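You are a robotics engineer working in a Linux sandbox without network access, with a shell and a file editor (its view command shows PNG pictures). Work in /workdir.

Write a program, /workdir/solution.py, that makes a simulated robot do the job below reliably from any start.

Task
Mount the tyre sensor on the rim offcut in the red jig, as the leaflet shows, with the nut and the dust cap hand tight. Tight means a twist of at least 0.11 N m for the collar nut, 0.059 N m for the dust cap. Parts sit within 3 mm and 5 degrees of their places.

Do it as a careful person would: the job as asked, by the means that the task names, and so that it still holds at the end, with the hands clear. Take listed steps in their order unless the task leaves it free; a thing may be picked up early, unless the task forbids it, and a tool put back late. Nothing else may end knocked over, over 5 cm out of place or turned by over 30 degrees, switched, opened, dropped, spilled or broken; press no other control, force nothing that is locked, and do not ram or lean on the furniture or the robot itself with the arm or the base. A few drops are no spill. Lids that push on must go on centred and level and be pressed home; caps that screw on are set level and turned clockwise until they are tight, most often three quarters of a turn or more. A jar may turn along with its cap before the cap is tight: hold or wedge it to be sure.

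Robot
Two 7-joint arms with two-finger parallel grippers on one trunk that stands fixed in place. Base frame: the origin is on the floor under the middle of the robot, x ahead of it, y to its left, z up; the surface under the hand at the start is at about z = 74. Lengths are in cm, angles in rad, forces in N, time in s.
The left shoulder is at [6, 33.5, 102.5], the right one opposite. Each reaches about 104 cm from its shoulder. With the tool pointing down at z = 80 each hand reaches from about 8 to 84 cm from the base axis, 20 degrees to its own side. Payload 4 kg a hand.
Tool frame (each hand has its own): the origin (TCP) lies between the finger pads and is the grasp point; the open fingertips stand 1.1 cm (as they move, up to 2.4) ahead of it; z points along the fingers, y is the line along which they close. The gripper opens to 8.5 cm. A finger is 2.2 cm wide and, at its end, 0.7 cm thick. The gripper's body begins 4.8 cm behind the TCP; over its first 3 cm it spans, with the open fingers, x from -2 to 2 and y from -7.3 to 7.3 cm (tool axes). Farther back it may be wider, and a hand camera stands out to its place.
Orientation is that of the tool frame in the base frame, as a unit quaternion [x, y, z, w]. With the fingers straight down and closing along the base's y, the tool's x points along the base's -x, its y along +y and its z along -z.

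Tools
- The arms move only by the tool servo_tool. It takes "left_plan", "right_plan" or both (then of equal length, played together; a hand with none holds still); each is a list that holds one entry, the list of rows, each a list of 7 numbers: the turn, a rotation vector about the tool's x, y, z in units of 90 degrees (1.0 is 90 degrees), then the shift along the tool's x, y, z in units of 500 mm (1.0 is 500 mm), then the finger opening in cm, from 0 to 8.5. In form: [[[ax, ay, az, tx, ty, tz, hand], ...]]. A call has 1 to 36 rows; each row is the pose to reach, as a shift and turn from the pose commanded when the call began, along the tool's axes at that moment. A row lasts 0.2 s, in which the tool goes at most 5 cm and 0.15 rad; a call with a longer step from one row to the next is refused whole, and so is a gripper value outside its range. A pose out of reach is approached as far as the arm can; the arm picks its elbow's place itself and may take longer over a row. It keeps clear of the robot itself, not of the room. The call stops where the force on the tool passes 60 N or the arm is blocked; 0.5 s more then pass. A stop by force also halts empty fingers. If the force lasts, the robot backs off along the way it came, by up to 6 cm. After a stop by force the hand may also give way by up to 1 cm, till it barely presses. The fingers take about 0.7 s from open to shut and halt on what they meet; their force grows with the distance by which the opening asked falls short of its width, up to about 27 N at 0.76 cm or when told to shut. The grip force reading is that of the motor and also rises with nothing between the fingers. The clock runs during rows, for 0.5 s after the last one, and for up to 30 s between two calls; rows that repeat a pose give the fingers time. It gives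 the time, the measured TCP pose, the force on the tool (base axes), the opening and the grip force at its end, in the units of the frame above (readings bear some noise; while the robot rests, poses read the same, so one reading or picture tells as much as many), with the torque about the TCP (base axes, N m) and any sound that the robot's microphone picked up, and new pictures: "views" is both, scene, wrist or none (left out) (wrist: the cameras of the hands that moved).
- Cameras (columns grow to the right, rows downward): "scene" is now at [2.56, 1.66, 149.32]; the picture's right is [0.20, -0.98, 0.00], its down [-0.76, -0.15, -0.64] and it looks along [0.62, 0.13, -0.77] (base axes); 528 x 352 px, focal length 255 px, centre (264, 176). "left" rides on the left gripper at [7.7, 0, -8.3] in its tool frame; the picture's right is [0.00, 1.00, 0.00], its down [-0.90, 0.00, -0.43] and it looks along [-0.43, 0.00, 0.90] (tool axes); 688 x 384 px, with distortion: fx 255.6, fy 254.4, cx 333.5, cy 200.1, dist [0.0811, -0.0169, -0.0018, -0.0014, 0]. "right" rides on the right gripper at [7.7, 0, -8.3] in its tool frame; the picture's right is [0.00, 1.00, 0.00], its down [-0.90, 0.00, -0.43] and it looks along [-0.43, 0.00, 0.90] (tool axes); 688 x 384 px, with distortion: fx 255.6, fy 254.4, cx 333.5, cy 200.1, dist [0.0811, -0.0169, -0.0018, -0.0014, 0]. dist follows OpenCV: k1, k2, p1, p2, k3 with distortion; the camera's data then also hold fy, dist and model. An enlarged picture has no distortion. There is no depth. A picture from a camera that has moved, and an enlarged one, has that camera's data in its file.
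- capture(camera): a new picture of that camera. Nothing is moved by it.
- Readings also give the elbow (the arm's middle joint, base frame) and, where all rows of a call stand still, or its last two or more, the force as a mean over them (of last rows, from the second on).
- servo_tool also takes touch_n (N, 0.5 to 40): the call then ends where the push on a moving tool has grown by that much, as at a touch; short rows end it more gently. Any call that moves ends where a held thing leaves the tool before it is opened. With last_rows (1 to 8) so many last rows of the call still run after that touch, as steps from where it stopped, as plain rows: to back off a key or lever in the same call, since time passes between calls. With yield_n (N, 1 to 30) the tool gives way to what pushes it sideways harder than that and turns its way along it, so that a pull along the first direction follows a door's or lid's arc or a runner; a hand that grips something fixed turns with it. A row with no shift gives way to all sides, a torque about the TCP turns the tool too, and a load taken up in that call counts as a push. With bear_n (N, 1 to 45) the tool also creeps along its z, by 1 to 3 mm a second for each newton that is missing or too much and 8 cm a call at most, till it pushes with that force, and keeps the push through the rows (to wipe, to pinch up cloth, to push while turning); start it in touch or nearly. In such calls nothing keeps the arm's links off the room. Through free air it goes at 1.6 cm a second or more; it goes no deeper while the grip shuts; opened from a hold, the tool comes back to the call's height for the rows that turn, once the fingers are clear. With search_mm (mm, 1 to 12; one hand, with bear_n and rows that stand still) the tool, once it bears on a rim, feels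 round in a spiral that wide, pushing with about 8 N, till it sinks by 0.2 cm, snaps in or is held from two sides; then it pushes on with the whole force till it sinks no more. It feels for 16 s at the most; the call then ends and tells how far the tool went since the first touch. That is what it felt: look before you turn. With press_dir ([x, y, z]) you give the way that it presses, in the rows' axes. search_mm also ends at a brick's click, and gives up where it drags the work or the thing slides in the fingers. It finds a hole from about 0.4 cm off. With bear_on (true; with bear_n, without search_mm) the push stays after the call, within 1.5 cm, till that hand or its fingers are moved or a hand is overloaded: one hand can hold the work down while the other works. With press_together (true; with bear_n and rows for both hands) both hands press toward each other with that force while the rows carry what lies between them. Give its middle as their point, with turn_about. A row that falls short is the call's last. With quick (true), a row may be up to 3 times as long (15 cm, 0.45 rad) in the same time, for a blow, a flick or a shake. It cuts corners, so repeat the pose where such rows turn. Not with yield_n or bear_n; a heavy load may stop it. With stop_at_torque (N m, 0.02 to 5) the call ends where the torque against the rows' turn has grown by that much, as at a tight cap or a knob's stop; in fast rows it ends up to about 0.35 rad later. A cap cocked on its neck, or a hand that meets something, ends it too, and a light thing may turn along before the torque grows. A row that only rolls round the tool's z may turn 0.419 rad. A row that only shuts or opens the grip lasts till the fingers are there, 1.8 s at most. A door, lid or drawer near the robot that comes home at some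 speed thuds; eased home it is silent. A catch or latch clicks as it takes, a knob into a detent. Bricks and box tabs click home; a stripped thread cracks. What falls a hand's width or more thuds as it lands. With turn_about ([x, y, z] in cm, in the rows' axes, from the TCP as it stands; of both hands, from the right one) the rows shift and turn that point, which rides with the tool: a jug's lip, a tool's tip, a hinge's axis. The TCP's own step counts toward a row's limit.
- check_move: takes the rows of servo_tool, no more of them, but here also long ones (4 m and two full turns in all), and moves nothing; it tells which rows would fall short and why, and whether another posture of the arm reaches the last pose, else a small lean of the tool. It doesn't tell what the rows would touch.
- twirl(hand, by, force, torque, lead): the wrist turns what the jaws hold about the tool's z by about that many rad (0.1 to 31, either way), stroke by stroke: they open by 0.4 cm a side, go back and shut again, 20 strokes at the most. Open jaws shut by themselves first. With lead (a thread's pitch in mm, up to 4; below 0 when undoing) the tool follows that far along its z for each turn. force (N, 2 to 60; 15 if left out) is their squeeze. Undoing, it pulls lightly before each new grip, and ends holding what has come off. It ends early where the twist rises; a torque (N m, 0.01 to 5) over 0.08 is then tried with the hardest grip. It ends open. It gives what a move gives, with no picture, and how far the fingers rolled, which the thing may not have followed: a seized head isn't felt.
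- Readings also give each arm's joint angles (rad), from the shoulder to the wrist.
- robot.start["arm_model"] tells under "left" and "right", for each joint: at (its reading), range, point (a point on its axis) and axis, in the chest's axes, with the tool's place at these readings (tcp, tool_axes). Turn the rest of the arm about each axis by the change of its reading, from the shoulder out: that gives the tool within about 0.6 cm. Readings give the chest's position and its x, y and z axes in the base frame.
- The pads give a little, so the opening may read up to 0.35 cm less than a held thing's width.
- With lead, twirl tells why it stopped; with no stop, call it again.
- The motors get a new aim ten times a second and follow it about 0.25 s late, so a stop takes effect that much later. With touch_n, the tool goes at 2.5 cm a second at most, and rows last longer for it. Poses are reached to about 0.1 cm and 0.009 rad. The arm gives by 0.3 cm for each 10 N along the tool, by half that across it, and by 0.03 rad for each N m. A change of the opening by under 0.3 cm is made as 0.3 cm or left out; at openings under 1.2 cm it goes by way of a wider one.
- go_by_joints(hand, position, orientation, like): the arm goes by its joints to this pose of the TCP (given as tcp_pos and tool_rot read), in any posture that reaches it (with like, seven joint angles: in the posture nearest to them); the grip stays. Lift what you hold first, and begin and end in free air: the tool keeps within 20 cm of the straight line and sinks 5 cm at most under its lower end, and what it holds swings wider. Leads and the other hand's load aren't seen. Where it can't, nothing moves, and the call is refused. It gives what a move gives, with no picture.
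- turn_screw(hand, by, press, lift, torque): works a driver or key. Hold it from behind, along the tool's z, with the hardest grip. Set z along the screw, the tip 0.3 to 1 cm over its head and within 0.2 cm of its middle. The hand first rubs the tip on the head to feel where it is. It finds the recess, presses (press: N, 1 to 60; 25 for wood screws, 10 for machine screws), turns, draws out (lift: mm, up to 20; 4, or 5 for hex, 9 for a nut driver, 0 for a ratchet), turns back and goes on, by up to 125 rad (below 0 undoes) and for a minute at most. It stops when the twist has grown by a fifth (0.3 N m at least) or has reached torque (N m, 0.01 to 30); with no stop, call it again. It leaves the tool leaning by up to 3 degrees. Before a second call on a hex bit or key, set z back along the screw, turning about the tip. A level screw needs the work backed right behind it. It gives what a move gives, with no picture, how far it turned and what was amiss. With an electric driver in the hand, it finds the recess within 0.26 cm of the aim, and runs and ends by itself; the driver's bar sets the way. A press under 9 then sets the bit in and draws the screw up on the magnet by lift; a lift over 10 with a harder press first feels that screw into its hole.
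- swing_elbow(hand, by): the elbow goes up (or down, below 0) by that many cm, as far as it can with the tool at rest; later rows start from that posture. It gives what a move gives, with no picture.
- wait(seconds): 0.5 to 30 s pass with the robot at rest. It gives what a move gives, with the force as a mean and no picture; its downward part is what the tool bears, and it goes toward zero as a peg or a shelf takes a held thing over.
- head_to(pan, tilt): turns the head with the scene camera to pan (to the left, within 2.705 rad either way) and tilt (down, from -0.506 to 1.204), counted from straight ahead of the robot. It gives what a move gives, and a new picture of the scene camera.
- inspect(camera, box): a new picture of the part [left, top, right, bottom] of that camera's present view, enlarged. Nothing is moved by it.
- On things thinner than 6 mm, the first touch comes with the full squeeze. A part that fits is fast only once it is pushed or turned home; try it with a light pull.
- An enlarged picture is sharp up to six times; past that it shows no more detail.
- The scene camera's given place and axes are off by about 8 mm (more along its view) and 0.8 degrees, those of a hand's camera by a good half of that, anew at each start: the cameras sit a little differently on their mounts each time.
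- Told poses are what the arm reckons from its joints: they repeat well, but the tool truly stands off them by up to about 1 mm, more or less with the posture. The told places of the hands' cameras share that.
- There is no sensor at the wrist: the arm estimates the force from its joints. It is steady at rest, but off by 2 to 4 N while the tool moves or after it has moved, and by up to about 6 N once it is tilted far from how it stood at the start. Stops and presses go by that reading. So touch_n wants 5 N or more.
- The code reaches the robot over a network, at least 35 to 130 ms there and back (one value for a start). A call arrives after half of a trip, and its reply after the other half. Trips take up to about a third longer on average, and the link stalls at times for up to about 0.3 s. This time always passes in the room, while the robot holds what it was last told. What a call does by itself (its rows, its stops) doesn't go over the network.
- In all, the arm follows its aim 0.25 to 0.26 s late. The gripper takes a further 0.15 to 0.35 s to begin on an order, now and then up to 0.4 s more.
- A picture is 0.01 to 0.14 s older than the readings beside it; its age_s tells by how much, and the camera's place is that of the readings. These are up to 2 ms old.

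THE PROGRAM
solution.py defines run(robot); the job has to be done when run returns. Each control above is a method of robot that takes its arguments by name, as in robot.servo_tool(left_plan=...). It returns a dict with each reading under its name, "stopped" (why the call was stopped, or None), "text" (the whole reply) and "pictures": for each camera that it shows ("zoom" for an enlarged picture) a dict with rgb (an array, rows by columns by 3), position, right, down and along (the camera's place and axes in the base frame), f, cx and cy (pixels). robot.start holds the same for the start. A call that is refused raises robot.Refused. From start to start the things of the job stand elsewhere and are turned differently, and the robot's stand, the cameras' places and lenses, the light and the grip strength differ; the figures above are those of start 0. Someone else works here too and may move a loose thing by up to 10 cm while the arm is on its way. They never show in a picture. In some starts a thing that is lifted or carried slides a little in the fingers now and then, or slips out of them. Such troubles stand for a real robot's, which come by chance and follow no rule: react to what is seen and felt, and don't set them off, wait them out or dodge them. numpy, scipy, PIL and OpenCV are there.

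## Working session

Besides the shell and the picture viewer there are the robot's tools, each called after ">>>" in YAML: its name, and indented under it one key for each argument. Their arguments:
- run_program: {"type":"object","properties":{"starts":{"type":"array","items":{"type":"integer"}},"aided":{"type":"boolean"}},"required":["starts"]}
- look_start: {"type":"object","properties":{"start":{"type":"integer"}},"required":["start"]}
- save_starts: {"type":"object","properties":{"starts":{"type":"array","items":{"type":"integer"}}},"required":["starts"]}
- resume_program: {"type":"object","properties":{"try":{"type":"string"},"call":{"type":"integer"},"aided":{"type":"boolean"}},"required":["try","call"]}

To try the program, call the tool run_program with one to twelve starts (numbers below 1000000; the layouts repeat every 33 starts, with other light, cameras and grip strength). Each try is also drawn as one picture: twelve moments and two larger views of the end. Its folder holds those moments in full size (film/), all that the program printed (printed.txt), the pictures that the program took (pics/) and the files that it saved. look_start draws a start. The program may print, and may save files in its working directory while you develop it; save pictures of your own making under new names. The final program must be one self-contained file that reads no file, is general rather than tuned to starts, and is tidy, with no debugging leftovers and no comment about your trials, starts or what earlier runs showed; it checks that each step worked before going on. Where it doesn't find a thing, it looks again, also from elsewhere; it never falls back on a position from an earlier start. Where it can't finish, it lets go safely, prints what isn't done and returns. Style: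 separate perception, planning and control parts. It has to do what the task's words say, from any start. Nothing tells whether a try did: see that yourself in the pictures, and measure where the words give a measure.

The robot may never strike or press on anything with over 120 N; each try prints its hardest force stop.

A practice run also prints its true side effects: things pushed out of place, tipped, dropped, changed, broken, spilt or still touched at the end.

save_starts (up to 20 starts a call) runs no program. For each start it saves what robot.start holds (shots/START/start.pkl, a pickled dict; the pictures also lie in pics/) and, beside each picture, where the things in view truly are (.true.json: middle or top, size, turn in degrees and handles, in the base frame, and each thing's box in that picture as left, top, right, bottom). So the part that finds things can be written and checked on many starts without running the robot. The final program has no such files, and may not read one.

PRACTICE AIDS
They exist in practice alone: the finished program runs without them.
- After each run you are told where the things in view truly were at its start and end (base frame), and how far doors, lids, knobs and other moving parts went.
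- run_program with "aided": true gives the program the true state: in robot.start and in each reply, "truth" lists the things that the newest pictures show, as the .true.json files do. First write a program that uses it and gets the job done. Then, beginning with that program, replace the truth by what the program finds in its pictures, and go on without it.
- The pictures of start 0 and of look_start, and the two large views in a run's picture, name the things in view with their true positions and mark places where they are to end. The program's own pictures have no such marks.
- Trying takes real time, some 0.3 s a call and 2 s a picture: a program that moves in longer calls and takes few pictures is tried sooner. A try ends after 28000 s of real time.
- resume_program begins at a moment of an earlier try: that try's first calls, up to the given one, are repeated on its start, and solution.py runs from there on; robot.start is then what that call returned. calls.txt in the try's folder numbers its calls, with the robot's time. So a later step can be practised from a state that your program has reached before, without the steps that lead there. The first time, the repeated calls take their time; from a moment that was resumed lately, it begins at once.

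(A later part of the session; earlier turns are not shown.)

```bash
cd /workdir; cat runs/033_start3/log.txt | cut -c1-220 | tail -70; ls runs/033_start3 runs/033_start3/film
```

```text
 81   stereo rim -2.82 0.68 484 125 [75.295 35.652  0.739 -2.187 -2.174  0.112]
 84   pre-grasp 0.87 [0.019 0.004 0.001 0.    0.    0.006] [75.762 35.852 77.778  0.    -0.     1.567]
 85   lowered -0.09 [-2.1 -0.6  1.2]
 86   gripped 5.56 [-0.028 -0.018  0.088  0.001  0.001 -0.001] [-2.3 -1.1  0.5]
 87 placing rim 0.11 [65.132  4.3   82.08  -0.002 -0.001  1.418]
 89     held 0.71 0.71 [-0.009 -0.054 -0.007] [-0.    -0.    -0.001]
 89     held 0.71 0.71 [-0.036 -0.054 -0.012] [-0.006  0.002 -0.001]
 90   jig 0.71 [ 0.064 -0.009 -0.012  0.     0.     0.002]
 93     held 0.76 0.76 [-0.005  0.004 -0.004] [-0.002 -0.     0.002]
 93     held 0.75 0.75 [-0.026  0.004  0.007] [-0.008 -0.003  0.002]
 94   hover off by [ 0.035  0.014  0.058 -0.002 -0.     0.003]
 95       slack 17 [-0.013 -0.053 -1.032 -0.002 -0.     0.003] [-1.6 -0.6  0.3] stopped in row 16 (left hand): the force on the tool changed by as muc
 96       slack 5 [-0.012 -0.043 -1.032  0.002 -0.002  0.   ] [-0.7 -1.3  0.6] stopped in row 4 (left hand): the force on the tool changed by as much
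 96   lowered 1.03 [-0.7 -1.3  0.6]
 96   part above its seat by 0.53
 97       slack 18 [ 0.011 -0.085 -0.44   0.002 -0.002 -0.003] [-1.6 -0.1  5.5] 
 97   wriggled [ 0.081 -0.023  0.522] [-1.6 -0.1  5.5]
100     held 0.76 0.76 [-0.003 -0.002 -0.003] [-0.001 -0.    -0.   ]
100     held 0.76 0.76 [-0.021 -0.001 -0.002] [-0.004  0.002 -0.   ]
101   hover off by [ 0.011  0.005  0.005 -0.003 -0.    -0.002]
102       slack 17 [-0.035 -0.043 -1.064 -0.003 -0.    -0.002] [-2.8 -0.5  1.8] stopped in row 14 (left hand): the force on the tool changed by as muc
103       slack 5 [-0.016 -0.056 -1.064 -0.001  0.001 -0.002] [-3.1  0.4  2.4] stopped in row 4 (left hand): the force on the tool changed by as much
103   lowered 1.06 [-3.1  0.4  2.4]
103   part above its seat by 0.56
104       slack 18 [ 0.012 -0.058 -0.44   0.004 -0.002 -0.003] [-0.6  0.   6. ] 
104   wriggled [ 0.054 -0.02   0.555] [-0.6  0.   6. ]
105       slack 5 [ 0.108  0.111 -0.005  0.002  0.001 -0.002] [-1.9 -0.8 -2.6] 
107     held 0.76 0.76 [-0.002 -0.001 -0.002] [-0. -0. -0.]
107     held 0.76 0.76 [-0.018 -0.001  0.005] [-0.004  0.    -0.   ]
108   hover off by [ 0.033  0.084  0.043  0.001  0.001 -0.002]
109       slack 17 [ 0.018 -0.042 -1.696  0.001  0.001 -0.003] [-1.5 -1.   1.9] stopped in row 13 (left hand): the force on the tool changed by as muc
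110       slack 7 [ 0.021 -0.023 -1.696 -0.    -0.    -0.002] [-1.3 -0.6  1.8] stopped in row 4 (left hand): the force on the tool changed by as much
110   lowered 1.7 [-1.3 -0.6  1.8]
110   part above its seat by 1.2
111       slack 18 [ 0.089 -0.088 -0.479  0.007  0.     0.003] [-0.2 -1.1  4.1] 
111   wriggled [ 0.072 -0.1    1.226] [-0.2 -1.1  4.1]
114     held 0.76 0.76 [-0.002 -0.001 -0.001] [-0.001  0.     0.   ]
114     held 0.76 0.76 [-0.016 -0.002  0.012] [-0.005 -0.002  0.   ]
115   hover off by [-0.024  0.014  0.052  0.002 -0.001  0.003]
116       slack 17 [ 0.034 -0.021 -1.048  0.001  0.001  0.003] [-2.4 -1.4  1.2] stopped in row 15 (left hand): the force on the tool changed by as muc
117       slack 5 [ 0.046 -0.073 -1.047  0.007  0.003  0.003] [-3.  -1.2 -0.2] stopped in row 4 (left hand): the force on the tool changed by as much
117   lowered 1.05 [-3.  -1.2 -0.2]
117   part above its seat by 0.55
118       slack 18 [ 0.035 -0.008 -0.44  -0.001 -0.003 -0.002] [-0.7 -0.6  3.8] 
118   wriggled [ 0.    -0.034  0.538] [-0.7 -0.6  3.8]
121     held 0.76 0.76 [-0.     0.001 -0.   ] [-0.  0.  0.]
121     held 0.76 0.76 [-0.015  0.001  0.009] [-0.003 -0.     0.   ]
122   hover off by [ 0.013  0.089  0.041 -0.006 -0.007 -0.002]
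123       slack 17 [ 0.035 -0.038 -4.308 -0.006 -0.007 -0.002] [-1.6 -0.6  1.2] stopped in row 5 (left hand): the force on the tool changed by as much
124       slack 16 [-0.035 -0.028 -4.248 -0.001  0.002 -0.005] [-0.5 -0.5 -1.1] stopped in row 4 (left hand): the force on the tool changed by as much
124   lowered 4.25 [-0.5 -0.5 -1.1]
124   part above its seat by 3.75
125   wriggled [-0.04   0.04   3.358] [ 0.  -1.7 -1. ]
126       slack 14 [ 0.045  0.004 -1.718 -0.001 -0.003  0.003] [-2.5 -0.5  1.7] stopped in row 10 (left hand): the force on the tool changed by as muc
127       slack 7 [ 0.025  0.007 -1.718 -0.001 -0.003  0.003] [-2.8  0.   1.8] stopped in row 3 (left hand): the force on the tool changed by as much
127   lowered 1.72 [-2.8  0.   1.8]
127   part above its seat by 1.22
128       slack 18 [ 0.115 -0.05  -0.46   0.005  0.005  0.003] [-0.7 -1.8  4.8] 
128   wriggled [ 0.03  -0.12   1.228] [-0.7 -1.8  4.8]
131     held 0.78 0.78 [-0.003 -0.003 -0.002] [ 0. -0. -0.]
131     held 0.77 0.77 [-0.014 -0.003 -0.   ] [ 0.    -0.002 -0.   ]
132   hover off by [-0.002  0.055  0.049  0.001  0.003 -0.005]
133       slack 17 [ 0.01  -0.026 -1.711 -0.002  0.004 -0.005] [-0.5 -0.4  1.3] stopped in row 13 (left hand): the force on the tool changed by as muc
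134       slack 7 [ 0.025 -0.059 -1.71   0.003  0.     0.   ] [-1.   0.   0.9] stopped in row 4 (left hand): the force on the tool changed by as much
134   lowered 1.71 [-1.   0.   0.9]
134   part above its seat by 1.21
135       slack 18 [ 0.041 -0.065 -0.45   0.003 -0.002  0.003] [-1.  -1.7  3.9] 
135   wriggled [ 0.056 -0.05   1.211] [-1.  -1.7  3.9]
136       slack 4 [ 0.035  0.1   -0.061  0.    -0.002  0.003] [-2.6 -0.5 -3.3] 
136 TROUBLE the rim won't go into its place 5.56 [65.    4.56 86.37]
runs/033_start3:
calls.txt
film
film.png
log.txt
pics
pics.txt
printed.txt
solution.py
state.jsonl

runs/033_start3/film:
00_0s.png
01_19s.png
02_37s.png
03_67s.png
04_83s.png
05_96s.png
06_119s.png
07_134s.png
08_160s.png
09_191s.png
10_212s.png
11_248s.png
```

```bash
cd /workdir; cat runs/033_start9/log.txt | cut -c1-260 | tail -50; tail -30 runs/033_start9/calls.txt | cut -c1-200; cat runs/033_start9/printed.txt | head
```

```text
 57       slack 18 [ 0.767 -2.008 -4.71   0.03   0.06  -0.086] [0.8 0.  2.1] 
 58    !! left hand out of reach, approached as far as the arm can: row 4 (row 4: joint 1 at its end (1 is at the shoulder); short by 0.4 cm and 0.017 rad)
 58       slack 18 [ 0.472 -1.756 -3.983  0.019  0.057 -0.081] [ 1.3 -0.2  2.6] 
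 59    !! left hand out of reach, approached as far as the arm can: row 2 (row 2: joint 1 at its end (1 is at the shoulder); short by 0.5 cm and 0.017 rad)
 59       slack 18 [ 0.51  -2.223 -4.607  0.024  0.067 -0.095] [0.4 0.3 1.8] 
 60    !! left hand out of reach, approached as far as the arm can: row 2 (row 2: joint 1 at its end (1 is at the shoulder); short by 0.4 cm and 0.017 rad)
 60       slack 18 [ 0.518 -2.289 -4.448  0.022  0.067 -0.094] [-0.1  0.   2.6] 
 60   lowered 10.09 [-0.1  0.   2.6]
 60 TROUBLE the fingers met something on the way to the grommet 3.31 [68.52 -1.44 88.23]
 62    !! left hand out of reach, approached as far as the arm can: row 2 (row 2: joint 1 at its end (1 is at the shoulder); short by 0.9 cm and 0.0 rad)
 62       slack 3 [-0.829 -0.141  1.7   -0.     0.    -0.   ] [-0.8 -0.5 -0.9] 
 62 CHECKPOINT
 65    !! left hand out of reach, approached as far as the arm can: row 2 (row 2: joint 1 at its end (1 is at the shoulder); short by 1.8 cm and 0.0 rad)
 65       slack 7 [ 0.248 -9.671 -0.571  0.     0.     0.003] [1.  0.7 1.2] 
 66   stereo grommet 0.0 0.88 411 187 [68.077 -6.865  0.928 -0.004 -0.018  0.001]
 66   stereo grommet 3.14 0.93 280 142 [68.076 -6.864  1.132  3.081  0.001 -0.049]
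 67    !! left hand out of reach, approached as far as the arm can: row 1 (row 1: joint 1 at its end (1 is at the shoulder); short by 1.6 cm and 0.087 rad)
 67       slack 8 [-0.736 -3.594 -9.142  0.077  0.141 -0.199] [0.5 1.2 1.1] 
 68   pre-grasp 0.87 [-0.001 -0.006 -0.     0.     0.     0.   ] [67.64  -6.435 78.154 -0.212 -0.212  2.357]
 69    !! left hand out of reach, approached as far as the arm can: row 2 (row 2: joint 1 at its end (1 is at the shoulder); short by 0.5 cm and 0.017 rad)
 69       slack 18 [ 0.607 -1.893 -4.669  0.029  0.062 -0.085] [0.  0.4 2.9] 
 70    !! left hand out of reach, approached as far as the arm can: row 2 (row 2: joint 1 at its end (1 is at the shoulder); short by 0.5 cm and 0.017 rad)
 70       slack 18 [ 0.542 -2.119 -4.779  0.031  0.066 -0.09 ] [ 0.2 -0.4  2.5] 
 71    !! left hand out of reach, approached as far as the arm can: row 3 (row 3: joint 1 at its end (1 is at the shoulder); short by 0.5 cm and 0.017 rad)
 71       slack 18 [ 0.393 -2.066 -4.371  0.027  0.053 -0.083] [1.  0.5 2.5] 
 72    !! left hand out of reach, approached as far as the arm can: row 2 (row 2: joint 1 at its end (1 is at the shoulder); short by 0.4 cm and 0.017 rad)
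 72       slack 18 [ 0.364 -2.266 -4.375  0.027  0.057 -0.088] [-0.6  0.4  2.6] 
 72   lowered 10.26 [-0.6  0.4  2.6]
 72 TROUBLE the fingers met something on the way to the grommet 3.31 [68.12 -1.31 88.41]
 74    !! left hand out of reach, approached as far as the arm can: row 2 (row 2: joint 1 at its end (1 is at the shoulder); short by 0.7 cm and 0.0 rad)
 74       slack 3 [-0.668 -0.122  1.586  0.004  0.001 -0.01 ] [ 0.1  0.7 -0.8] 
 74 CHECKPOINT
 77    !! left hand out of reach, approached as far as the arm can: row 2 (row 2: joint 1 at its end (1 is at the shoulder); short by 1.5 cm and 0.0 rad)
 77       slack 7 [ 0.203 -9.52  -0.538  0.001  0.002  0.001] [-0.3  0.5  1.5] 
 78   stereo grommet 0.0 0.88 412 189 [68.079 -6.835  1.056  0.002 -0.008  0.001]
 78   stereo grommet 3.14 0.94 278 143 [68.077 -6.838  1.244  3.094 -0.    -0.05 ]
 79    !! left hand out of reach, approached as far as the arm can: row 1 (row 1: joint 1 at its end (1 is at the shoulder); short by 1.6 cm and 0.087 rad)
 79       slack 8 [-0.704 -3.38  -8.967  0.078  0.143 -0.201] [0.3 1.6 1.2] 
 80   pre-grasp 0.88 [ 0.007 -0.001 -0.001  0.     0.     0.   ] [67.649 -6.401 78.281 -0.212 -0.212  2.357]
 81    !! left hand out of reach, approached as far as the arm can: row 2 (row 2: joint 1 at its end (1 is at the shoulder); short by 0.5 cm and 0.017 rad)
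 81       slack 18 [ 0.602 -1.844 -4.877  0.032  0.064 -0.088] [-1.   0.5  0.9] 
 82    !! left hand out of reach, approached as far as the arm can: row 3 (row 3: joint 1 at its end (1 is at the shoulder); short by 0.4 cm and 0.017 rad)
 82       slack 18 [ 0.455 -1.781 -4.334  0.024  0.062 -0.082] [ 0.2 -0.2  3.1] 
 83    !! left hand out of reach, approached as far as the arm can: row 2 (row 2: joint 1 at its end (1 is at the shoulder); short by 0.5 cm and 0.017 rad)
 83       slack 18 [ 0.441 -2.055 -4.675  0.027  0.069 -0.092] [-1.1  0.1  3.1] 
 84    !! left hand out of reach, approached as far as the arm can: row 2 (row 2: joint 1 at its end (1 is at the shoulder); short by 0.4 cm and 0.017 rad)
 84       slack 18 [ 0.399 -2.113 -4.46   0.028  0.069 -0.091] [-1.2  0.   2.5] 
 84   lowered 10.11 [-1.2  0.   2.5]
 84 TROUBLE the fingers met something on the way to the grommet 3.31 [68.   -1.55 88.39]
 86       slack 3 [-0.075 -0.08  -0.069 -0.007 -0.004 -0.004] [0.9 1.  1. ] 
57 98.9 s servo_tool
58 100.3 s servo_tool
59 101.3 s servo_tool
60 102.3 s servo_tool
61 103.1 s servo_tool
62 104.1 s servo_tool
63 105.7 s servo_tool
64 105.8 s inspect
65 107.0 s servo_tool
66 107.1 s inspect
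67 109.9 s servo_tool
68 110.0 s inspect
69 111.0 s servo_tool
70 112.0 s servo_tool
71 113.2 s servo_tool
72 114.2 s servo_tool
73 115.0 s servo_tool
74 116.0 s servo_tool
75 117.4 s servo_tool
76 117.5 s inspect
77 118.5 s servo_tool
78 118.6 s inspect
79 121.2 s servo_tool
80 121.3 s inspect
81 122.4 s servo_tool
82 123.5 s servo_tool
83 124.6 s servo_tool
84 125.5 s servo_tool
85 126.3 s servo_tool
86 128.1 s servo_tool
```

```bash
cd /workdir; python3 -c "
import pickle,numpy as np
np.set_printoptions(precision=3,suppress=True,linewidth=200)
s=pickle.load(open('shots/0/start.pkl','rb'))
for side in ('left','right'):
    m=s['arm_model'][side]
    for k,v in m.items(): print(side,k,np.array(v).tolist())
print([k for k in s])
"; sed -n 1,60p runs/033_start9/log.txt | cut -c1-230
```

```text
left at [0.07679, 0.23265, -0.42551, 1.45595, 0.09495, 1.47411, 2.64208]
left range [[-3.05433, 3.05433], [-2.19911, 2.19911], [-3.05433, 3.05433], [0.03491, 2.53073], [-3.05433, 3.05433], [-2.04204, 2.04204], [-3.05433, 3.05433]]
left point [[6.0, 33.0, -12.84], [6.04, 33.54, 0.0], [10.92, 33.8, 20.47], [15.46, 32.87, 41.0], [33.35, 22.34, 39.04], [42.59, 17.25, 38.01], [42.57, 17.23, 21.27]]
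left axis [[0.0, 0.0, -1.0], [0.0767, 0.9971, 0.0], [0.2298, -0.0177, 0.9731], [0.4703, 0.8773, -0.0951], [0.8728, -0.4784, -0.0971], [0.4806, 0.8769, -0.0008], [-0.0008, -0.0005, -1.0]]
left slides [False, False, False, False, False, False, False]
left tcp [42.55, 17.22, 7.06]
left tool_axes [[-1.0, 0.0018, 0.0008], [0.0018, 1.0, -0.0005], [-0.0008, -0.0005, -1.0]]
right at [-0.45187, 0.32254, -1.10881, 1.49994, 0.28868, 1.49575, 2.48343]
right range [[-3.05433, 3.05433], [-2.19911, 2.19911], [-3.05433, 3.05433], [0.03491, 2.53073], [-3.05433, 3.05433], [-2.04204, 2.04204], [-3.05433, 3.05433]]
right point [[6.0, -33.0, -12.84], [5.77, -33.48, 0.0], [11.49, -36.97, 19.95], [17.12, -39.39, 40.09], [33.21, -26.19, 38.73], [41.56, -19.72, 37.95], [41.57, -19.7, 21.21]]
right axis [[0.0, 0.0, 1.0], [0.4366, 0.8997, 0.0], [-0.2852, 0.1384, -0.9484], [-0.5693, 0.7716, 0.2837], [-0.7894, -0.6095, 0.0737], [-0.6112, 0.7915, -0.0002], [-0.0012, -0.0007, 1.0]]
right slides [False, False, False, False, False, False, False]
right tcp [41.59, -19.69, 7.0]
right tool_axes [[-1.0, 0.0006, -0.0012], [0.0006, 1.0, 0.0007], [0.0012, 0.0007, -1.0]]
['stopped', 'text', 'time_s', 'left_tcp_pos', 'left_tool_rot', 'left_contact_force', 'left_wrist_torque', 'left_width', 'left_finger_force', 'left_joint angles', 'left_elbow', 'right_tcp_pos', 'right_tool_rot', 'right_contact_force', 'right_wrist_torque', 'right_width', 'right_finger_force', 'right_joint angles', 'right_elbow', 'chest position', 'chest axes', 'head pan, tilt', 'pictures', 'arm_model']
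 12 calib view [0.74, 0.29, 0.28, 0.07]
 14 calib view [0.84, 0.24]
 16 calib view [0.7, 0.64, 0.09, 0.07]
 19 calib view [0.79, 0.79, 0.79, 0.31]
 21 calib view [0.71, 0.71, 0.18, 0.15]
 21 calibrated 0.76 [ 0.649  0.333 -0.728  0.004  0.002 -0.001] [61.535 12.717 75.113 -0.    -0.    -2.068]
 21 survey rim [(0.73, array([70.762, 31.575, 75.355])), (0.71, array([70.684, 31.469, 75.497])), (0.56, array([70.685, 30.825, 75.494]))]
 21 survey sensor [(0.7, array([60.065, 29.309, 75.025]))]
 21 survey grommet [(0.87, array([68.336, -7.17 , 75.15 ])), (0.86, array([68.319, -7.124, 75.303])), (0.86, array([68.316, -7.12 , 75.307]))]
 21 survey collar nut [(0.76, array([ 63.207, -14.206,  75.046])), (0.7, array([ 63.21 , -14.171,  75.116])), (0.69, array([ 63.214, -14.185,  75.09 ]))]
 21 survey dust cap [(0.89, array([54.124,  2.495, 75.161]))]
 21 CHECKPOINT
 26   stereo sensor 0.0 0.84 574 239 [60.02  29.139  0.017 -0.004 -0.006  1.573]
 26   stereo sensor 1.57 0.26 419 -65 [58.667 29.184 -2.659  1.202  1.217  1.184]
 29   pre-grasp 0.8 [-0.019  0.032  0.004  0.     0.    -0.002] [59.988 29.12  78.882  0.     0.     1.571]
 30   lowered -0.05 [0.4 0.  2.9]
 31   gripped 1.45 [ 0.02  -0.052  0.032 -0.001  0.001 -0.002] [ 0.7 -0.1  3.1]
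 32 placing sensor 0.23 [61.528 12.698 80.629 -0.001  0.002  1.075]
 33       slack 10 [ 0.064 -0.003  0.103  0.     0.     0.   ] [-1.4  0.9  1.4] 
 34     held 0.7 0.7 [ 0.004 -0.003  0.003] [-0.006 -0.     0.005]
 34     held 0.73 0.72 [0.029 0.003 0.022] [-0.009  0.01   0.003]
 35   jig 0.84 [-0.024  0.004  0.002  0.     0.     0.   ]
 36       slack 3 [ 0.08   0.008  0.103 -0.007 -0.001  0.003] [-1.5  0.8  1.4] 
 38     held 0.7 0.7 [ 0.003 -0.007  0.001] [ 0.002  0.    -0.005]
 38     held 0.71 0.7 [ 0.046 -0.003 -0.018] [ 0.     0.007 -0.006]
 39   jig 0.83 [ 0.012 -0.014  0.005  0.     0.     0.   ]
 40   hover off by [-0.026  0.063  0.014 -0.    -0.002 -0.001]
 41       slack 9 [-0.041  0.012 -0.526 -0.    -0.002 -0.001] [-0.5  0.6  4.7] stopped in row 9 (left hand): the force on the tool changed by as much
 42       slack 3 [-0.041  0.012 -0.526 -0.    -0.002 -0.001] [-0.4  0.7  3.8] stopped in row 3 (left hand): the force on the tool changed by as much
 42   lowered 0.53 [-0.4  0.7  3.8]
 42   part above its seat by 0.03
 50   inspect jig 0.81 [ 0.015  0.016  0.007  0.     0.    -0.001]
 50   check sensor 0.76 [-0.049 -0.035  1.808 -0.001  0.004 -3.139]
 50 CHECK sensor True
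 50 CHECKPOINT
 53    !! left hand out of reach, approached as far as the arm can: row 2 (row 2: joint 1 at its end (1 is at the shoulder); short by 2.2 cm and 0.0 rad)
 53       slack 7 [  0.208 -10.159  -0.546  -0.003   0.001   0.001] [0.3 0.  1. ] 
 54   stereo grommet 0.0 0.87 414 187 [68.064 -6.86   0.915 -0.011 -0.02   0.001]
 54   stereo grommet 3.14 0.91 278 137 [68.067 -6.852  1.152  3.082  0.    -0.051]
 55    !! left hand out of reach, approached as far as the arm can: row 1 (row 1: joint 1 at its end (1 is at the shoulder); short by 1.6 cm and 0.087 rad)
 55       slack 8 [-0.402 -4.017 -9.052  0.075  0.142 -0.197] [ 0.7  0.4 -0.2] 
 56   pre-grasp 0.88 [ 0.007 -0.002  0.     0.     0.    -0.   ] [67.635 -6.427 78.141 -0.212 -0.212  2.357]
 57    !! left hand out of reach, approached as far as the arm can: row 2 (row 2: joint 1 at its end (1 is at the shoulder); short by 0.5 cm and 0.017 rad)
 57       slack 18 [ 0.767 -2.008 -4.71   0.03   0.06  -0.086] [0.8 0.  2.1] 
 58    !! left hand out of reach, approached as far as the arm can: row 4 (row 4: joint 1 at its end (1 is at the shoulder); short by 0.4 cm and 0.017 rad)
 58       slack 18 [ 0.472 -1.756 -3.983  0.019  0.057 -0.081] [ 1.3 -0.2  2.6] 
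 59    !! left hand out of reach, approached as far as the arm can: row 2 (row 2: joint 1 at its end (1 is at the shoulder); short by 0.5 cm and 0.017 rad)
 59       slack 18 [ 0.51  -2.223 -4.607  0.024  0.067 -0.095] [0.4 0.3 1.8] 
 60    !! left hand out of reach, approached as far as the arm can: row 2 (row 2: joint 1 at its end (1 is at the shoulder); short by 0.4 cm and 0.017 rad)
 60       slack 18 [ 0.518 -2.289 -4.448  0.022  0.067 -0.094] [-0.1  0.   2.6] 
 60   lowered 10.09 [-0.1  0.   2.6]
 60 TROUBLE the fingers met something on the way to the grommet 3.31 [68.52 -1.44 88.23]
 62    !! left hand out of reach, approached as far as the arm can: row 2 (row 2: joint 1 at its end (1 is at the shoulder); short by 0.9 cm and 0.0 rad)
 62       slack 3 [-0.829 -0.141  1.7   -0.     0.    -0.   ] [-0.8 -0.5 -0.9] 
 62 CHECKPOINT
 65    !! left hand out of reach, approached as far as the arm can: row 2 (row 2: joint 1 at its end (1 is at the shoulder); short by 1.8 cm and 0.0 rad)
 65       slack 7 [ 0.248 -9.671 -0.571  0.     0.     0.003] [1.  0.7 1.2] 
 66   stereo grommet 0.0 0.88 411 187 [68.077 -6.865  0.928 -0.004 -0.018  0.001]
 66   stereo grommet 3.14 0.93 280 142 [68.076 -6.864  1.132  3.081  0.001 -0.049]
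 67    !! left hand out of reach, approached as far as the arm can: row 1 (row 1: joint 1 at its end (1 is at the shoulder); short by 1.6 cm and 0.087 rad)
```

View /workdir/runs/033_start9/film.png

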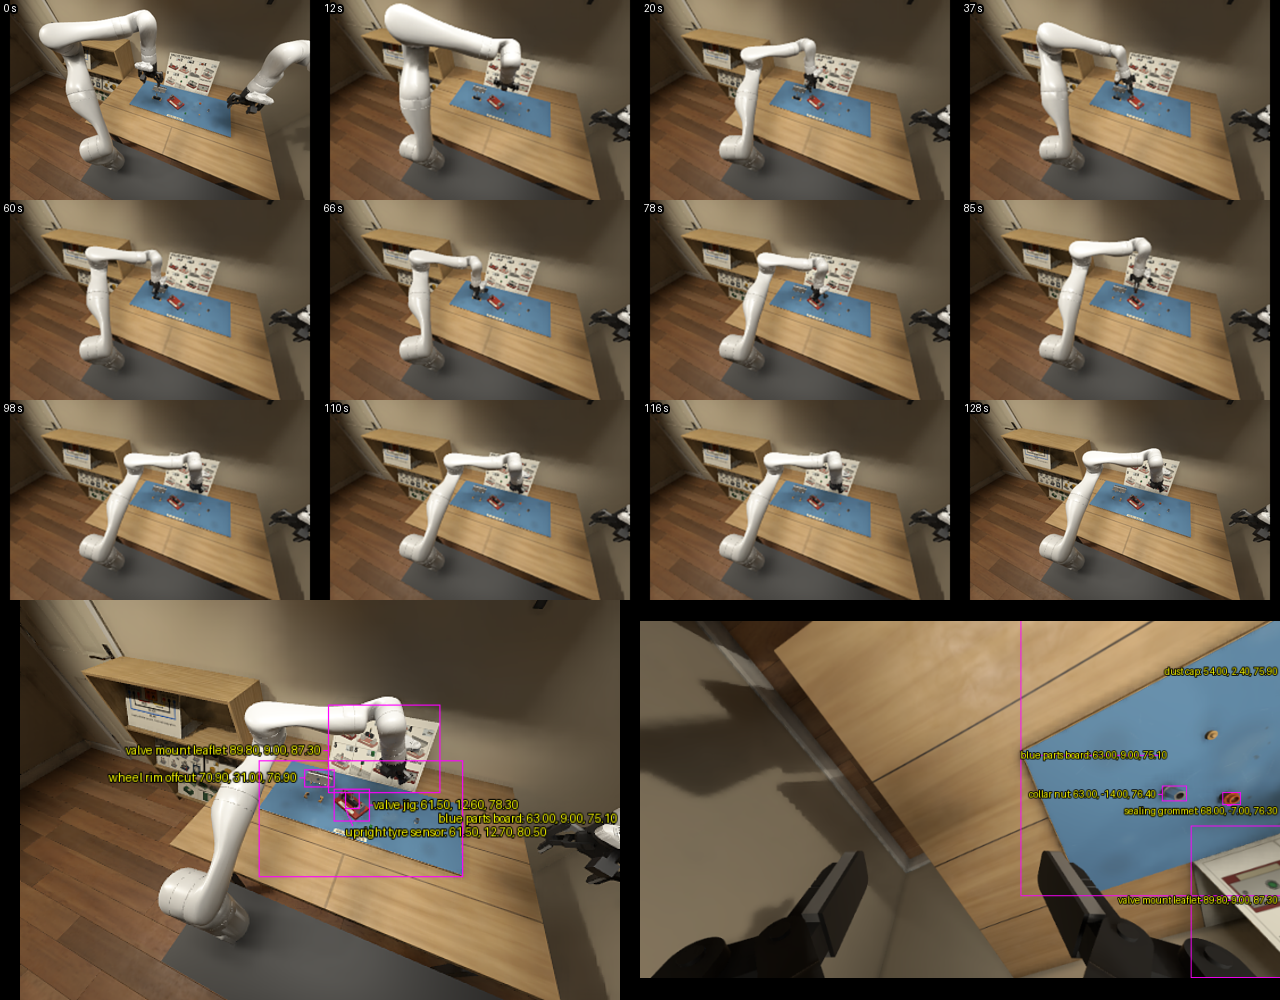

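```bash
cd /workdir; python3 -c "
import pickle,numpy as np,os
np.set_printoptions(precision=2,suppress=True,linewidth=200)
for n in sorted(map(int,os.listdir('shots'))):
    s=pickle.load(open(f'shots/{n}/start.pkl','rb'))
    print(n,np.array(s['left_joint angles']),np.array(s['left_elbow']),np.array(s['left_tcp_pos']),np.array(s['right_joint angles']), np.array(s['chest position']))
"
```

```text
0 [ 0.08  0.23 -0.43  1.46  0.09  1.48  2.64] [ 15.49  32.89 143.5 ] [ 42.53  17.24 109.54] [-0.45  0.32 -1.11  1.5   0.29  1.5   2.48] [  0.01   0.01 102.48]
1 [-0.07  0.24 -0.6   1.44  0.13  1.51  2.62] [ 15.49  34.3  143.41] [ 42.32  17.97 110.49] [-0.47  0.56 -1.18  1.4   0.51  1.52  2.47] [ -0.01  -0.01 102.48]
2 [-0.37  0.14 -0.75  1.57  0.1   1.47  2.76] [ 10.9   35.71 144.21] [ 39.65  23.32 110.09] [-0.42  0.5  -1.03  1.44  0.43  1.44  2.53] [  0.     0.   102.48]
3 [-0.47  0.6  -1.06  1.36  0.52  1.47  2.58] [ 26.4  44.4 137.4] [ 52.69  27.27 103.63] [-0.26  0.28 -0.85  1.46  0.21  1.49  2.55] [ -0.01  -0.01 102.48]
4 [-0.14  0.37 -0.46  1.59  0.17  1.22  2.79] [ 20.69  35.68 141.82] [ 48.24  25.03 100.02] [-0.05  0.29 -0.66  1.39  0.17  1.52  2.55] [  0.    -0.01 102.45]
5 [-0.34  0.39 -0.72  1.58  0.26  1.27  2.73] [ 20.3   38.81 141.61] [ 47.67  26.11 101.68] [-0.1   0.33 -0.74  1.53  0.23  1.37  2.49] [ -0.    -0.   102.48]
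6 [-0.01  0.26 -0.55  1.46  0.14  1.46  2.6 ] [ 16.39  33.7  143.21] [ 42.72  16.89 108.95] [-0.15  0.3  -0.8   1.43  0.22  1.5   2.51] [ -0.02  -0.   102.47]
7 [-0.18  0.54 -0.83  1.37  0.4   1.4   2.49] [ 26.82  37.51 138.8 ] [ 51.17  18.33 102.71] [-0.14  0.56 -0.79  1.42  0.41  1.33  2.48] [  0.02  -0.   102.48]
8 [ 0.12  0.31 -0.5   1.39  0.15  1.48  2.53] [ 18.69  32.1  142.59] [ 43.94  13.6  108.73] [-0.15  0.32 -0.78  1.52  0.23  1.39  2.49] [ -0.01   0.   102.49]
9 [ 2.41 -0.81  1.43  1.57  0.81  1.68  2.21] [ 29.1   52.2  131.98] [ 47.33  26.83 104.75] [-0.43  0.57 -1.08  1.52  0.51  1.35  2.45] [ -0.02  -0.   102.48]
10 [-0.08  0.21 -0.56  1.5   0.11  1.47  2.66] [ 14.5   34.3  143.71] [ 41.85  19.18 109.47] [-0.61  0.6  -1.38  1.42  0.59  1.59  2.42] [  0.01  -0.   102.48]
11 [ 0.01  0.26 -0.55  1.41  0.13  1.51  2.59] [ 16.51  33.59 143.19] [ 42.91  16.6  110.43] [-0.07  0.33 -0.73  1.45  0.22  1.44  2.48] [ -0.02  -0.01 102.51]
12 [ 0.13  0.35 -0.53  1.4   0.18  1.44  2.48] [ 20.    31.91 142.09] [ 44.3   12.31 107.14] [-0.71  0.55 -1.39  1.47  0.54  1.57  2.49] [  0.02   0.01 102.47]
13 [-0.02  0.26 -0.56  1.52  0.14  1.41  2.6 ] [ 16.31  33.91 143.3 ] [ 42.53  17.35 107.2 ] [-0.28  0.27 -0.85  1.49  0.2   1.47  2.57] [ -0.01  -0.02 102.49]
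14 [-0.07  0.23 -0.59  1.47  0.13  1.48  2.63] [ 15.11  34.31 143.49] [ 42.1   18.46 109.85] [-0.51  0.51 -1.15  1.42  0.47  1.5   2.52] [ -0.01   0.01 102.49]
15 [-0.59  0.55 -1.27  1.45  0.52  1.52  2.48] [ 23.28  45.81 138.72] [ 47.73  26.01 106.51] [-0.36  0.55 -0.97  1.53  0.46  1.31  2.49] [  0.01   0.01 102.49]
16 [-0.08  0.34 -0.38  1.51  0.13  1.32  2.83] [ 19.5   34.71 142.3 ] [ 48.37  24.76 103.75] [-0.24  0.27 -0.81  1.53  0.19  1.43  2.57] [ -0.01   0.01 102.47]
17 [-0.15  0.35 -0.44  1.59  0.16  1.24  2.82] [ 19.8   35.7  142.09] [ 47.83  25.82 100.98] [-0.11  0.33 -0.76  1.5   0.23  1.4   2.48] [  0.02  -0.01 102.48]
18 [-0.04  0.37 -0.41  1.41  0.15  1.4   2.77] [ 21.01  34.19 141.79] [ 49.58  22.27 105.45] [-0.13  0.32 -0.77  1.53  0.23  1.38  2.5 ] [ -0.    -0.   102.49]
19 [ 0.34  0.4  -0.35  1.3   0.14  1.46  2.46] [ 21.5   28.12 141.31] [ 45.3    7.76 106.97] [-0.75  0.29 -1.33  1.56  0.28  1.51  2.56] [ -0.01  -0.01 102.47]
20 [-0.25  0.53 -0.86  1.45  0.41  1.34  2.5 ] [ 26.09  38.82 138.99] [ 50.54  20.12 101.17] [-0.4   0.48 -0.94  1.51  0.39  1.35  2.58] [  0.01   0.01 102.47]
21 [ 0.21  0.37 -0.47  1.38  0.16  1.43  2.47] [ 20.7   30.51 141.79] [ 44.75  10.5  106.67] [-0.69  0.56 -1.38  1.47  0.56  1.55  2.48] [ -0.01  -0.01 102.48]
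```

```bash
cd /workdir; cat runs/033_start5/printed.txt; grep -v held runs/033_start5/log.txt | cut -c1-200 | head -120
```

```text
 12 calib view [0.82, 0.82, 0.23, 0.14]
 14 calib view [0.83, 0.83]
 16 calib view [0.73, 0.23, 0.15, 0.1]
 19 calib view [0.72, 0.25, 0.24, 0.18]
 21 calib view [0.75, 0.75, 0.13, 0.12]
 21 calibrated 0.77 [-0.131  0.455 -0.694  0.003  0.007  0.004] [69.183 10.378 75.146  0.     0.    -0.971]
 21 survey rim [(0.82, array([75.879, 36.392, 75.43 ])), (0.82, array([75.936, 36.467, 75.332])), (0.53, array([75.974, 38.032, 75.29 ]))]
 21 survey sensor [(0.69, array([65.19 , 34.278, 74.942])), (0.69, array([65.169, 34.183, 75.025]))]
 21 survey grommet [(0.88, array([73.291, -2.238, 75.314]))]
 21 survey collar nut [(0.86, array([68.099, -9.229, 75.235])), (0.85, array([68.127, -9.269, 75.153])), (0.85, array([68.132, -9.258, 75.172]))]
 21 survey dust cap [(0.87, array([52.709, -0.615, 75.167]))]
 21 CHECKPOINT
 26   stereo sensor 0.0 0.79 578 215 [65.057 33.957  0.013 -0.018 -0.008  1.565]
 26   stereo sensor 1.57 0.16 404 -104 [68.501 35.668  5.256  1.169 -1.191 -1.22 ]
 29   pre-grasp 0.81 [0.025 0.073 0.004 0.    0.    0.005] [64.984 33.982 78.911  0.    -0.     1.571]
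 30   lowered -0.01 [ 0.7 -0.8 -0.4]
 31   gripped 1.44 [-0.028  0.044  0.001 -0.003  0.     0.003] [ 0.8 -0.7 -0.3]
 32 placing sensor 0.02 [69.171 10.404 80.693 -0.002  0.002  2.167]
 35   jig 0.87 [0.008 0.01  0.002 0.    0.    0.   ]
 39   jig 0.76 [-0.032 -0.014  0.002  0.     0.     0.002]
 40   hover off by [ 0.002 -0.04   0.018  0.001 -0.002 -0.   ]
 41       slack 9 [ 0.088 -0.041 -0.511  0.     0.001 -0.   ] [ 0.7 -0.5  1.2] stopped in row 9 (left hand): the force on the tool changed by as much
 42       slack 3 [ 0.11  -0.038 -0.501  0.001  0.002 -0.   ] [ 0.3 -0.7  7.4] 
 42   lowered 0.5 [ 0.3 -0.7  7.4]
 42   part above its seat by 0.0
 43       slack 1 [ 0.094 -0.049 -0.512  0.     0.001 -0.   ] [ 0.8 -0.5  1.2] 
 50   inspect jig 0.79 [ 0.034  0.006 -0.015  0.     0.    -0.003]
 50   check sensor 0.76 [-0.004  0.021  1.692  0.002  0.    -3.139]
 50 CHECK sensor True
 50 CHECKPOINT
 54   stereo grommet 0.0 0.87 420 190 [73.006 -2.009  0.803 -0.001  0.001  0.001]
 54   stereo grommet 3.14 0.88 269 125 [73.006 -2.004  1.051  3.118  0.    -0.003]
 56   pre-grasp 0.89 [-0.017  0.015 -0.001  0.     0.     0.   ] [72.552 -1.558 78.062 -0.212 -0.212  2.357]
 57   lowered -0.01 [ 2.  -0.1  0. ]
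 58   gripped 1.36 [-0.032 -0.018 -0.019 -0.002  0.002  0.006] [1.9 0.8 1.2]
 58 TROUBLE the fingers did not close on the grommet 1.36 [72.54 -1.52 78.07]
 60 CHECKPOINT
 64   stereo grommet 0.0 0.87 422 192 [72.99  -1.988  0.836 -0.005 -0.007  0.001]
 64   stereo grommet 3.14 0.89 268 125 [72.987 -1.992  1.073 -3.128  0.001  0.003]
 66   pre-grasp 0.88 [-0.017 -0.004 -0.004  0.     0.     0.   ] [72.537 -1.557 78.092 -0.212 -0.212  2.357]
 67   lowered -0.03 [ 0.7 -0.6 -1. ]
 68   gripped 1.81 [ 0.044 -0.     0.016  0.001 -0.003 -0.   ] [ 0.7 -0.5 -1.1]
 69 placing grommet 1.76 [68.875 10.863 82.257 -0.245 -0.169  2.17 ]
 72   jig 0.81 [-0.011  0.04   0.002  0.     0.     0.001]
 76   jig 0.77 [-0.007 -0.028  0.003  0.     0.     0.   ]
 77   hover off by [ 0.016  0.019  0.001  0.001  0.003 -0.001]
 78       slack 18 [ 0.117 -0.142 -0.449  0.006  0.005 -0.002] [ 0.2  1.  -0.8] stopped in row 18 (left hand): the force on the tool changed by as muc
 79       slack 3 [ 0.124 -0.136 -0.446  0.005 -0.001 -0.001] [0.1 0.9 0. ] stopped in row 3 (left hand): the force on the tool changed by as much
 79   lowered 0.46 [0.1 0.9 0. ]
 79   part above its seat by -0.04
 87   inspect jig 0.8 [ 0.037 -0.006 -0.007  0.     0.    -0.001]
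 87   check grommet 0.76 [-0.062  0.051  4.958 -0.009  0.003  0.785]
 87   check sensor 0.73 [-0.022  0.021  1.693  0.008  0.003 -3.14 ]
 87 CHECK grommet True
 87 CHECKPOINT
 91   stereo rim 0.0 0.94 682 358 [75.486 36.009  0.848  0.001  0.003 -1.574]
 91   stereo rim -1.57 0.5 628 48 [78.981 35.733  3.819 -1.284 -1.282  1.158]
 91   stereo rim -2.82 0.88 503 233 [75.509 36.011  1.286 -2.138 -2.129  0.198]
 94   pre-grasp 0.86 [-0.014 -0.006 -0.003  0.     0.     0.002] [75.889 36.023 77.739  0.    -0.     1.57 ]
 95   lowered 0.06 [ 0.   0.2 -0.8]
 96   gripped 5.56 [-0.037  0.03  -0.051  0.001 -0.001 -0.001] [ 0.3  0.1 -0.7]
 97 placing rim 0.02 [69.522 10.619 82.195  0.002 -0.     2.171]
100   jig 0.72 [0.036 0.001 0.001 0.    0.    0.001]
104   hover off by [-0.012 -0.035 -0.058  0.002 -0.001  0.001]
105       slack 17 [-0.016 -0.052 -1.018  0.002 -0.001  0.001] [-0.5 -1.1 -0.3] stopped in row 16 (left hand): the force on the tool changed by as muc
106       slack 5 [-0.011 -0.06  -1.018  0.002 -0.001  0.001] [-0.6 -1.1 -0.4] stopped in row 4 (left hand): the force on the tool changed by as much
106   lowered 1.02 [-0.6 -1.1 -0.4]
106   part above its seat by 0.52
107       slack 18 [-0.01  -0.058 -0.44   0.002  0.003 -0.006] [-0.7  0.4  4.7] 
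107   wriggled [0.042 0.04  0.508] [-0.7  0.4  4.7]
111   hover off by [-0.019  0.031  0.063  0.001  0.002 -0.003]
112       slack 17 [-0.011 -0.039 -1.017  0.001  0.002 -0.003] [ 0.4 -1.9  1.5] stopped in row 16 (left hand): the force on the tool changed by as muc
113       slack 5 [-0.017 -0.031 -1.017  0.001  0.002 -0.003] [ 1.  -1.1  1.9] stopped in row 4 (left hand): the force on the tool changed by as much
113   lowered 1.02 [ 1.  -1.1  1.9]
113   part above its seat by 0.52
114       slack 18 [-0.002 -0.032 -0.44  -0.002  0.001  0.003] [ 0.6 -0.1  4.6] 
114   wriggled [0.024 0.018 0.507] [ 0.6 -0.1  4.6]
118   hover off by [ 0.05   0.043  0.044 -0.005 -0.002  0.003]
119       slack 17 [ 0.067 -0.01  -1.676 -0.004 -0.     0.003] [-0.2 -0.1 -0.3] stopped in row 14 (left hand): the force on the tool changed by as muc
120       slack 7 [ 0.067 -0.01  -1.676 -0.004 -0.     0.003] [-0.6 -0.5 -0.9] stopped in row 4 (left hand): the force on the tool changed by as much
120   lowered 1.68 [-0.6 -0.5 -0.9]
120   part above its seat by 1.18
121       slack 18 [-0.161  0.031  0.08   0.005 -0.003 -0.003] [-0.7  2.3 -2.3] 
121   wriggled [-0.117  0.115  0.646] [-0.7  2.3 -2.3]
122       slack 6 [-0.168 -0.    -1.006  0.005 -0.    -0.003] [ 0.7  0.6 -1.2] stopped in row 4 (left hand): the force on the tool changed by as much
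123       slack 5 [-0.144 -0.032 -0.586  0.005 -0.    -0.003] [-0.3  1.7  0.6] stopped in row 4 (left hand): the force on the tool changed by as much
124       slack 3 [-0.141 -0.054 -0.566 -0.003 -0.003  0.003] [1.  0.2 0.2] stopped in row 3 (left hand): the force on the tool changed by as much
124   lowered 0.57 [1.  0.2 0.2]
124   part above its seat by 0.07
132   inspect jig 0.36 [-0.036 -0.01  -0.     0.     0.    -0.001]
132   check rim 0.87 [ 0.069  0.025  5.379 -0.015 -0.001 -0.001]
132   check sensor 0.56 [ 0.065  0.011  1.704  0.008 -0.006 -3.14 ]
132 CHECK rim True
132 CHECKPOINT
136   stereo collar nut 0.0 0.84 523 219 [68.007 -9.031  0.493 -0.007 -0.     0.013]
136   stereo collar nut 1.71 0.22 457 -91 [68.146 -9.986  0.799  0.094 -2.338 -1.986]
136   stereo collar nut 3.14 0.54 349 42 [68.033 -9.034  0.83   2.814  1.326 -0.064]
138   pre-grasp 0.88 [-0.001  0.002 -0.001  0.     0.    -0.015] [67.813 -8.693 78.797 -0.173 -0.1    2.093]
139   lowered -0.03 [0.2 0.2 0. ]
140   gripped 1.4 [-0.002 -0.003  0.058  0.    -0.003  0.002] [ 0.4  0.3 -0.1]
141 placing collar nut 1.61 [68.904 10.513 84.628 -0.085 -0.177  2.692]
144   jig 0.68 [-0.023  0.01   0.001  0.     0.     0.   ]
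148   jig 0.6 [-0.003  0.     0.001  0.     0.     0.   ]
149   hover off by [-0.039 -0.031  0.025 -0.    -0.002  0.   ]
150       slack 13 [ 0.151 -0.043 -0.56   0.     0.     0.   ] [ 0.1 -1.3  0.9] stopped in row 13 (left hand): the force on the tool changed by as muc
151       slack 3 [ 0.155 -0.034 -0.559  0.     0.     0.   ] [ 0.1 -1.2  0.7] stopped in row 3 (left hand): the force on the tool changed by as much
151   lowered 0.58 [ 0.1 -1.2  0.7]
151   part above its seat by 0.08
155   lowered -0.03 [ 1.2 -1.2  0.3]
156   twirl None [-0.051  0.027  0.274]
158   twirl None [-0.041 -0.014  0.444]
160   twirl None [0.017 0.044 0.534]
162   twirl the twist at the wrist rose to the torque asked for [-0.005  0.046  0.604]
166       slack 2 [ 0.035  0.048 -0.006  0.002  0.004 -0.012] [ 0.9 -1.9 -1. ] 
168   snug [1.53, 1.4, 1.4, 1.44, 1.53]
176   inspect jig 0.36 [ 0.035 -0.003 -0.002  0.     0.    -0.002]
176   check collar nut 0.73 [ 0.007  0.053  5.771 -0.007  0.007  1.886]
176   check rim 0.87 [ 0.009  0.075  5.366  0.048  0.005 -0.002]
176   check sensor 0.42 [ 0.053  0.019  1.716  0.013 -0.014 -3.139]
176 CHECK collar nut True
```

View /workdir/runs/033_start5/film.png

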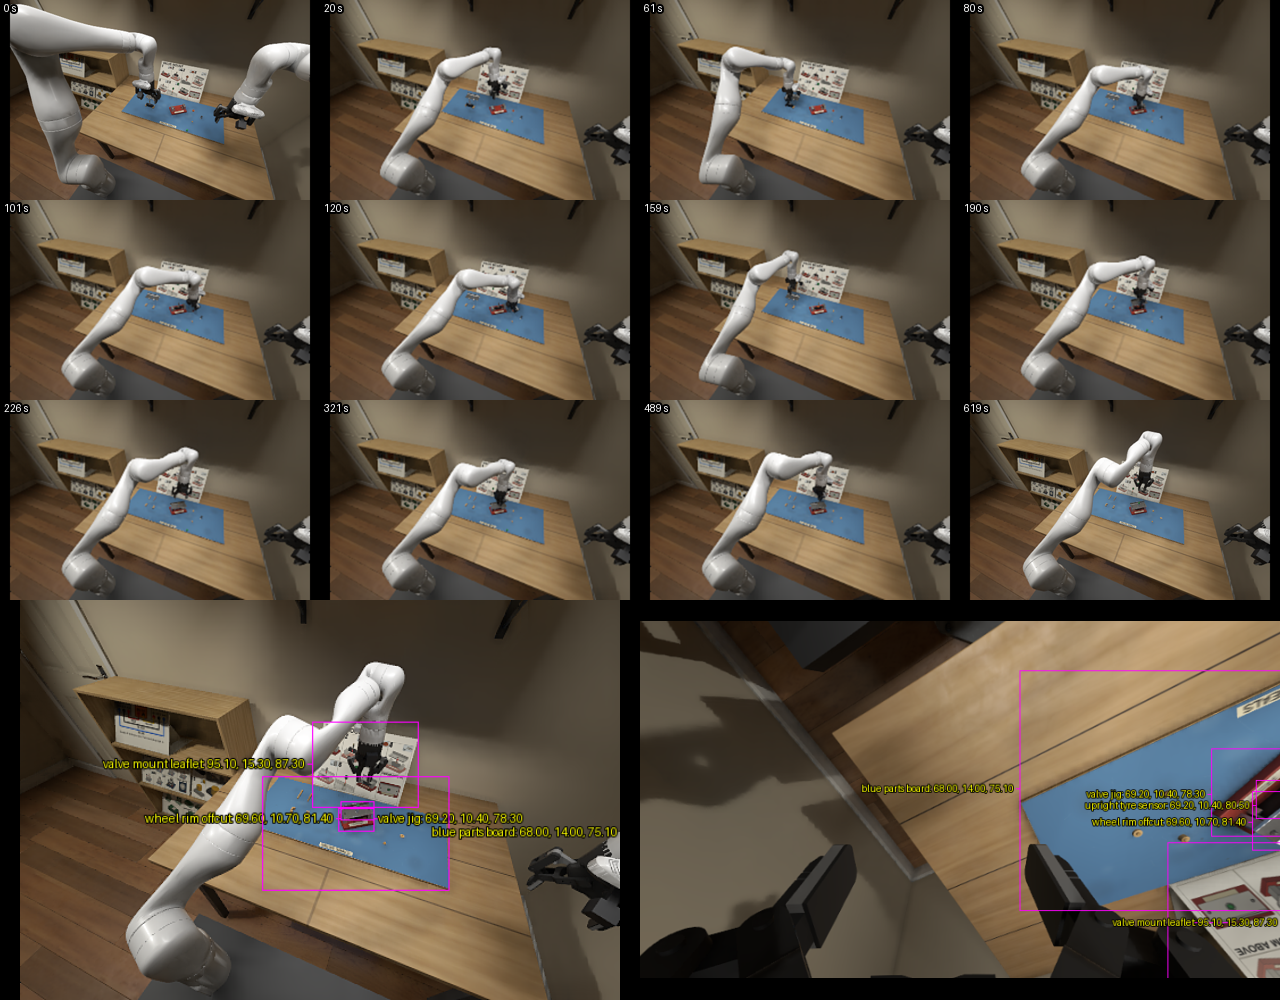

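```bash
cd /workdir; ls runs/033_start5/film; python3 -c "
import cv2,glob,numpy as np
fs=sorted(glob.glob('runs/033_start5/film/*.png'))
im=[cv2.imread(f) for f in fs]
print(im[0].shape)
h,w=im[0].shape[:2]
c=[cv2.resize(i[int(h*.28):int(h*.62),int(w*.45):int(w*.75)],None,fx=2.2,fy=2.2,interpolation=cv2.INTER_CUBIC) for i in im]
cv2.imwrite('pics/m.png',np.vstack([np.hstack(c[k:k+4]) for k in (0,4,8)]))
"
```

```text
00_0s.png
01_20s.png
02_61s.png
03_80s.png
04_101s.png
05_120s.png
06_159s.png
07_190s.png
08_226s.png
09_321s.png
10_489s.png
11_619s.png
(400, 640, 3)
```

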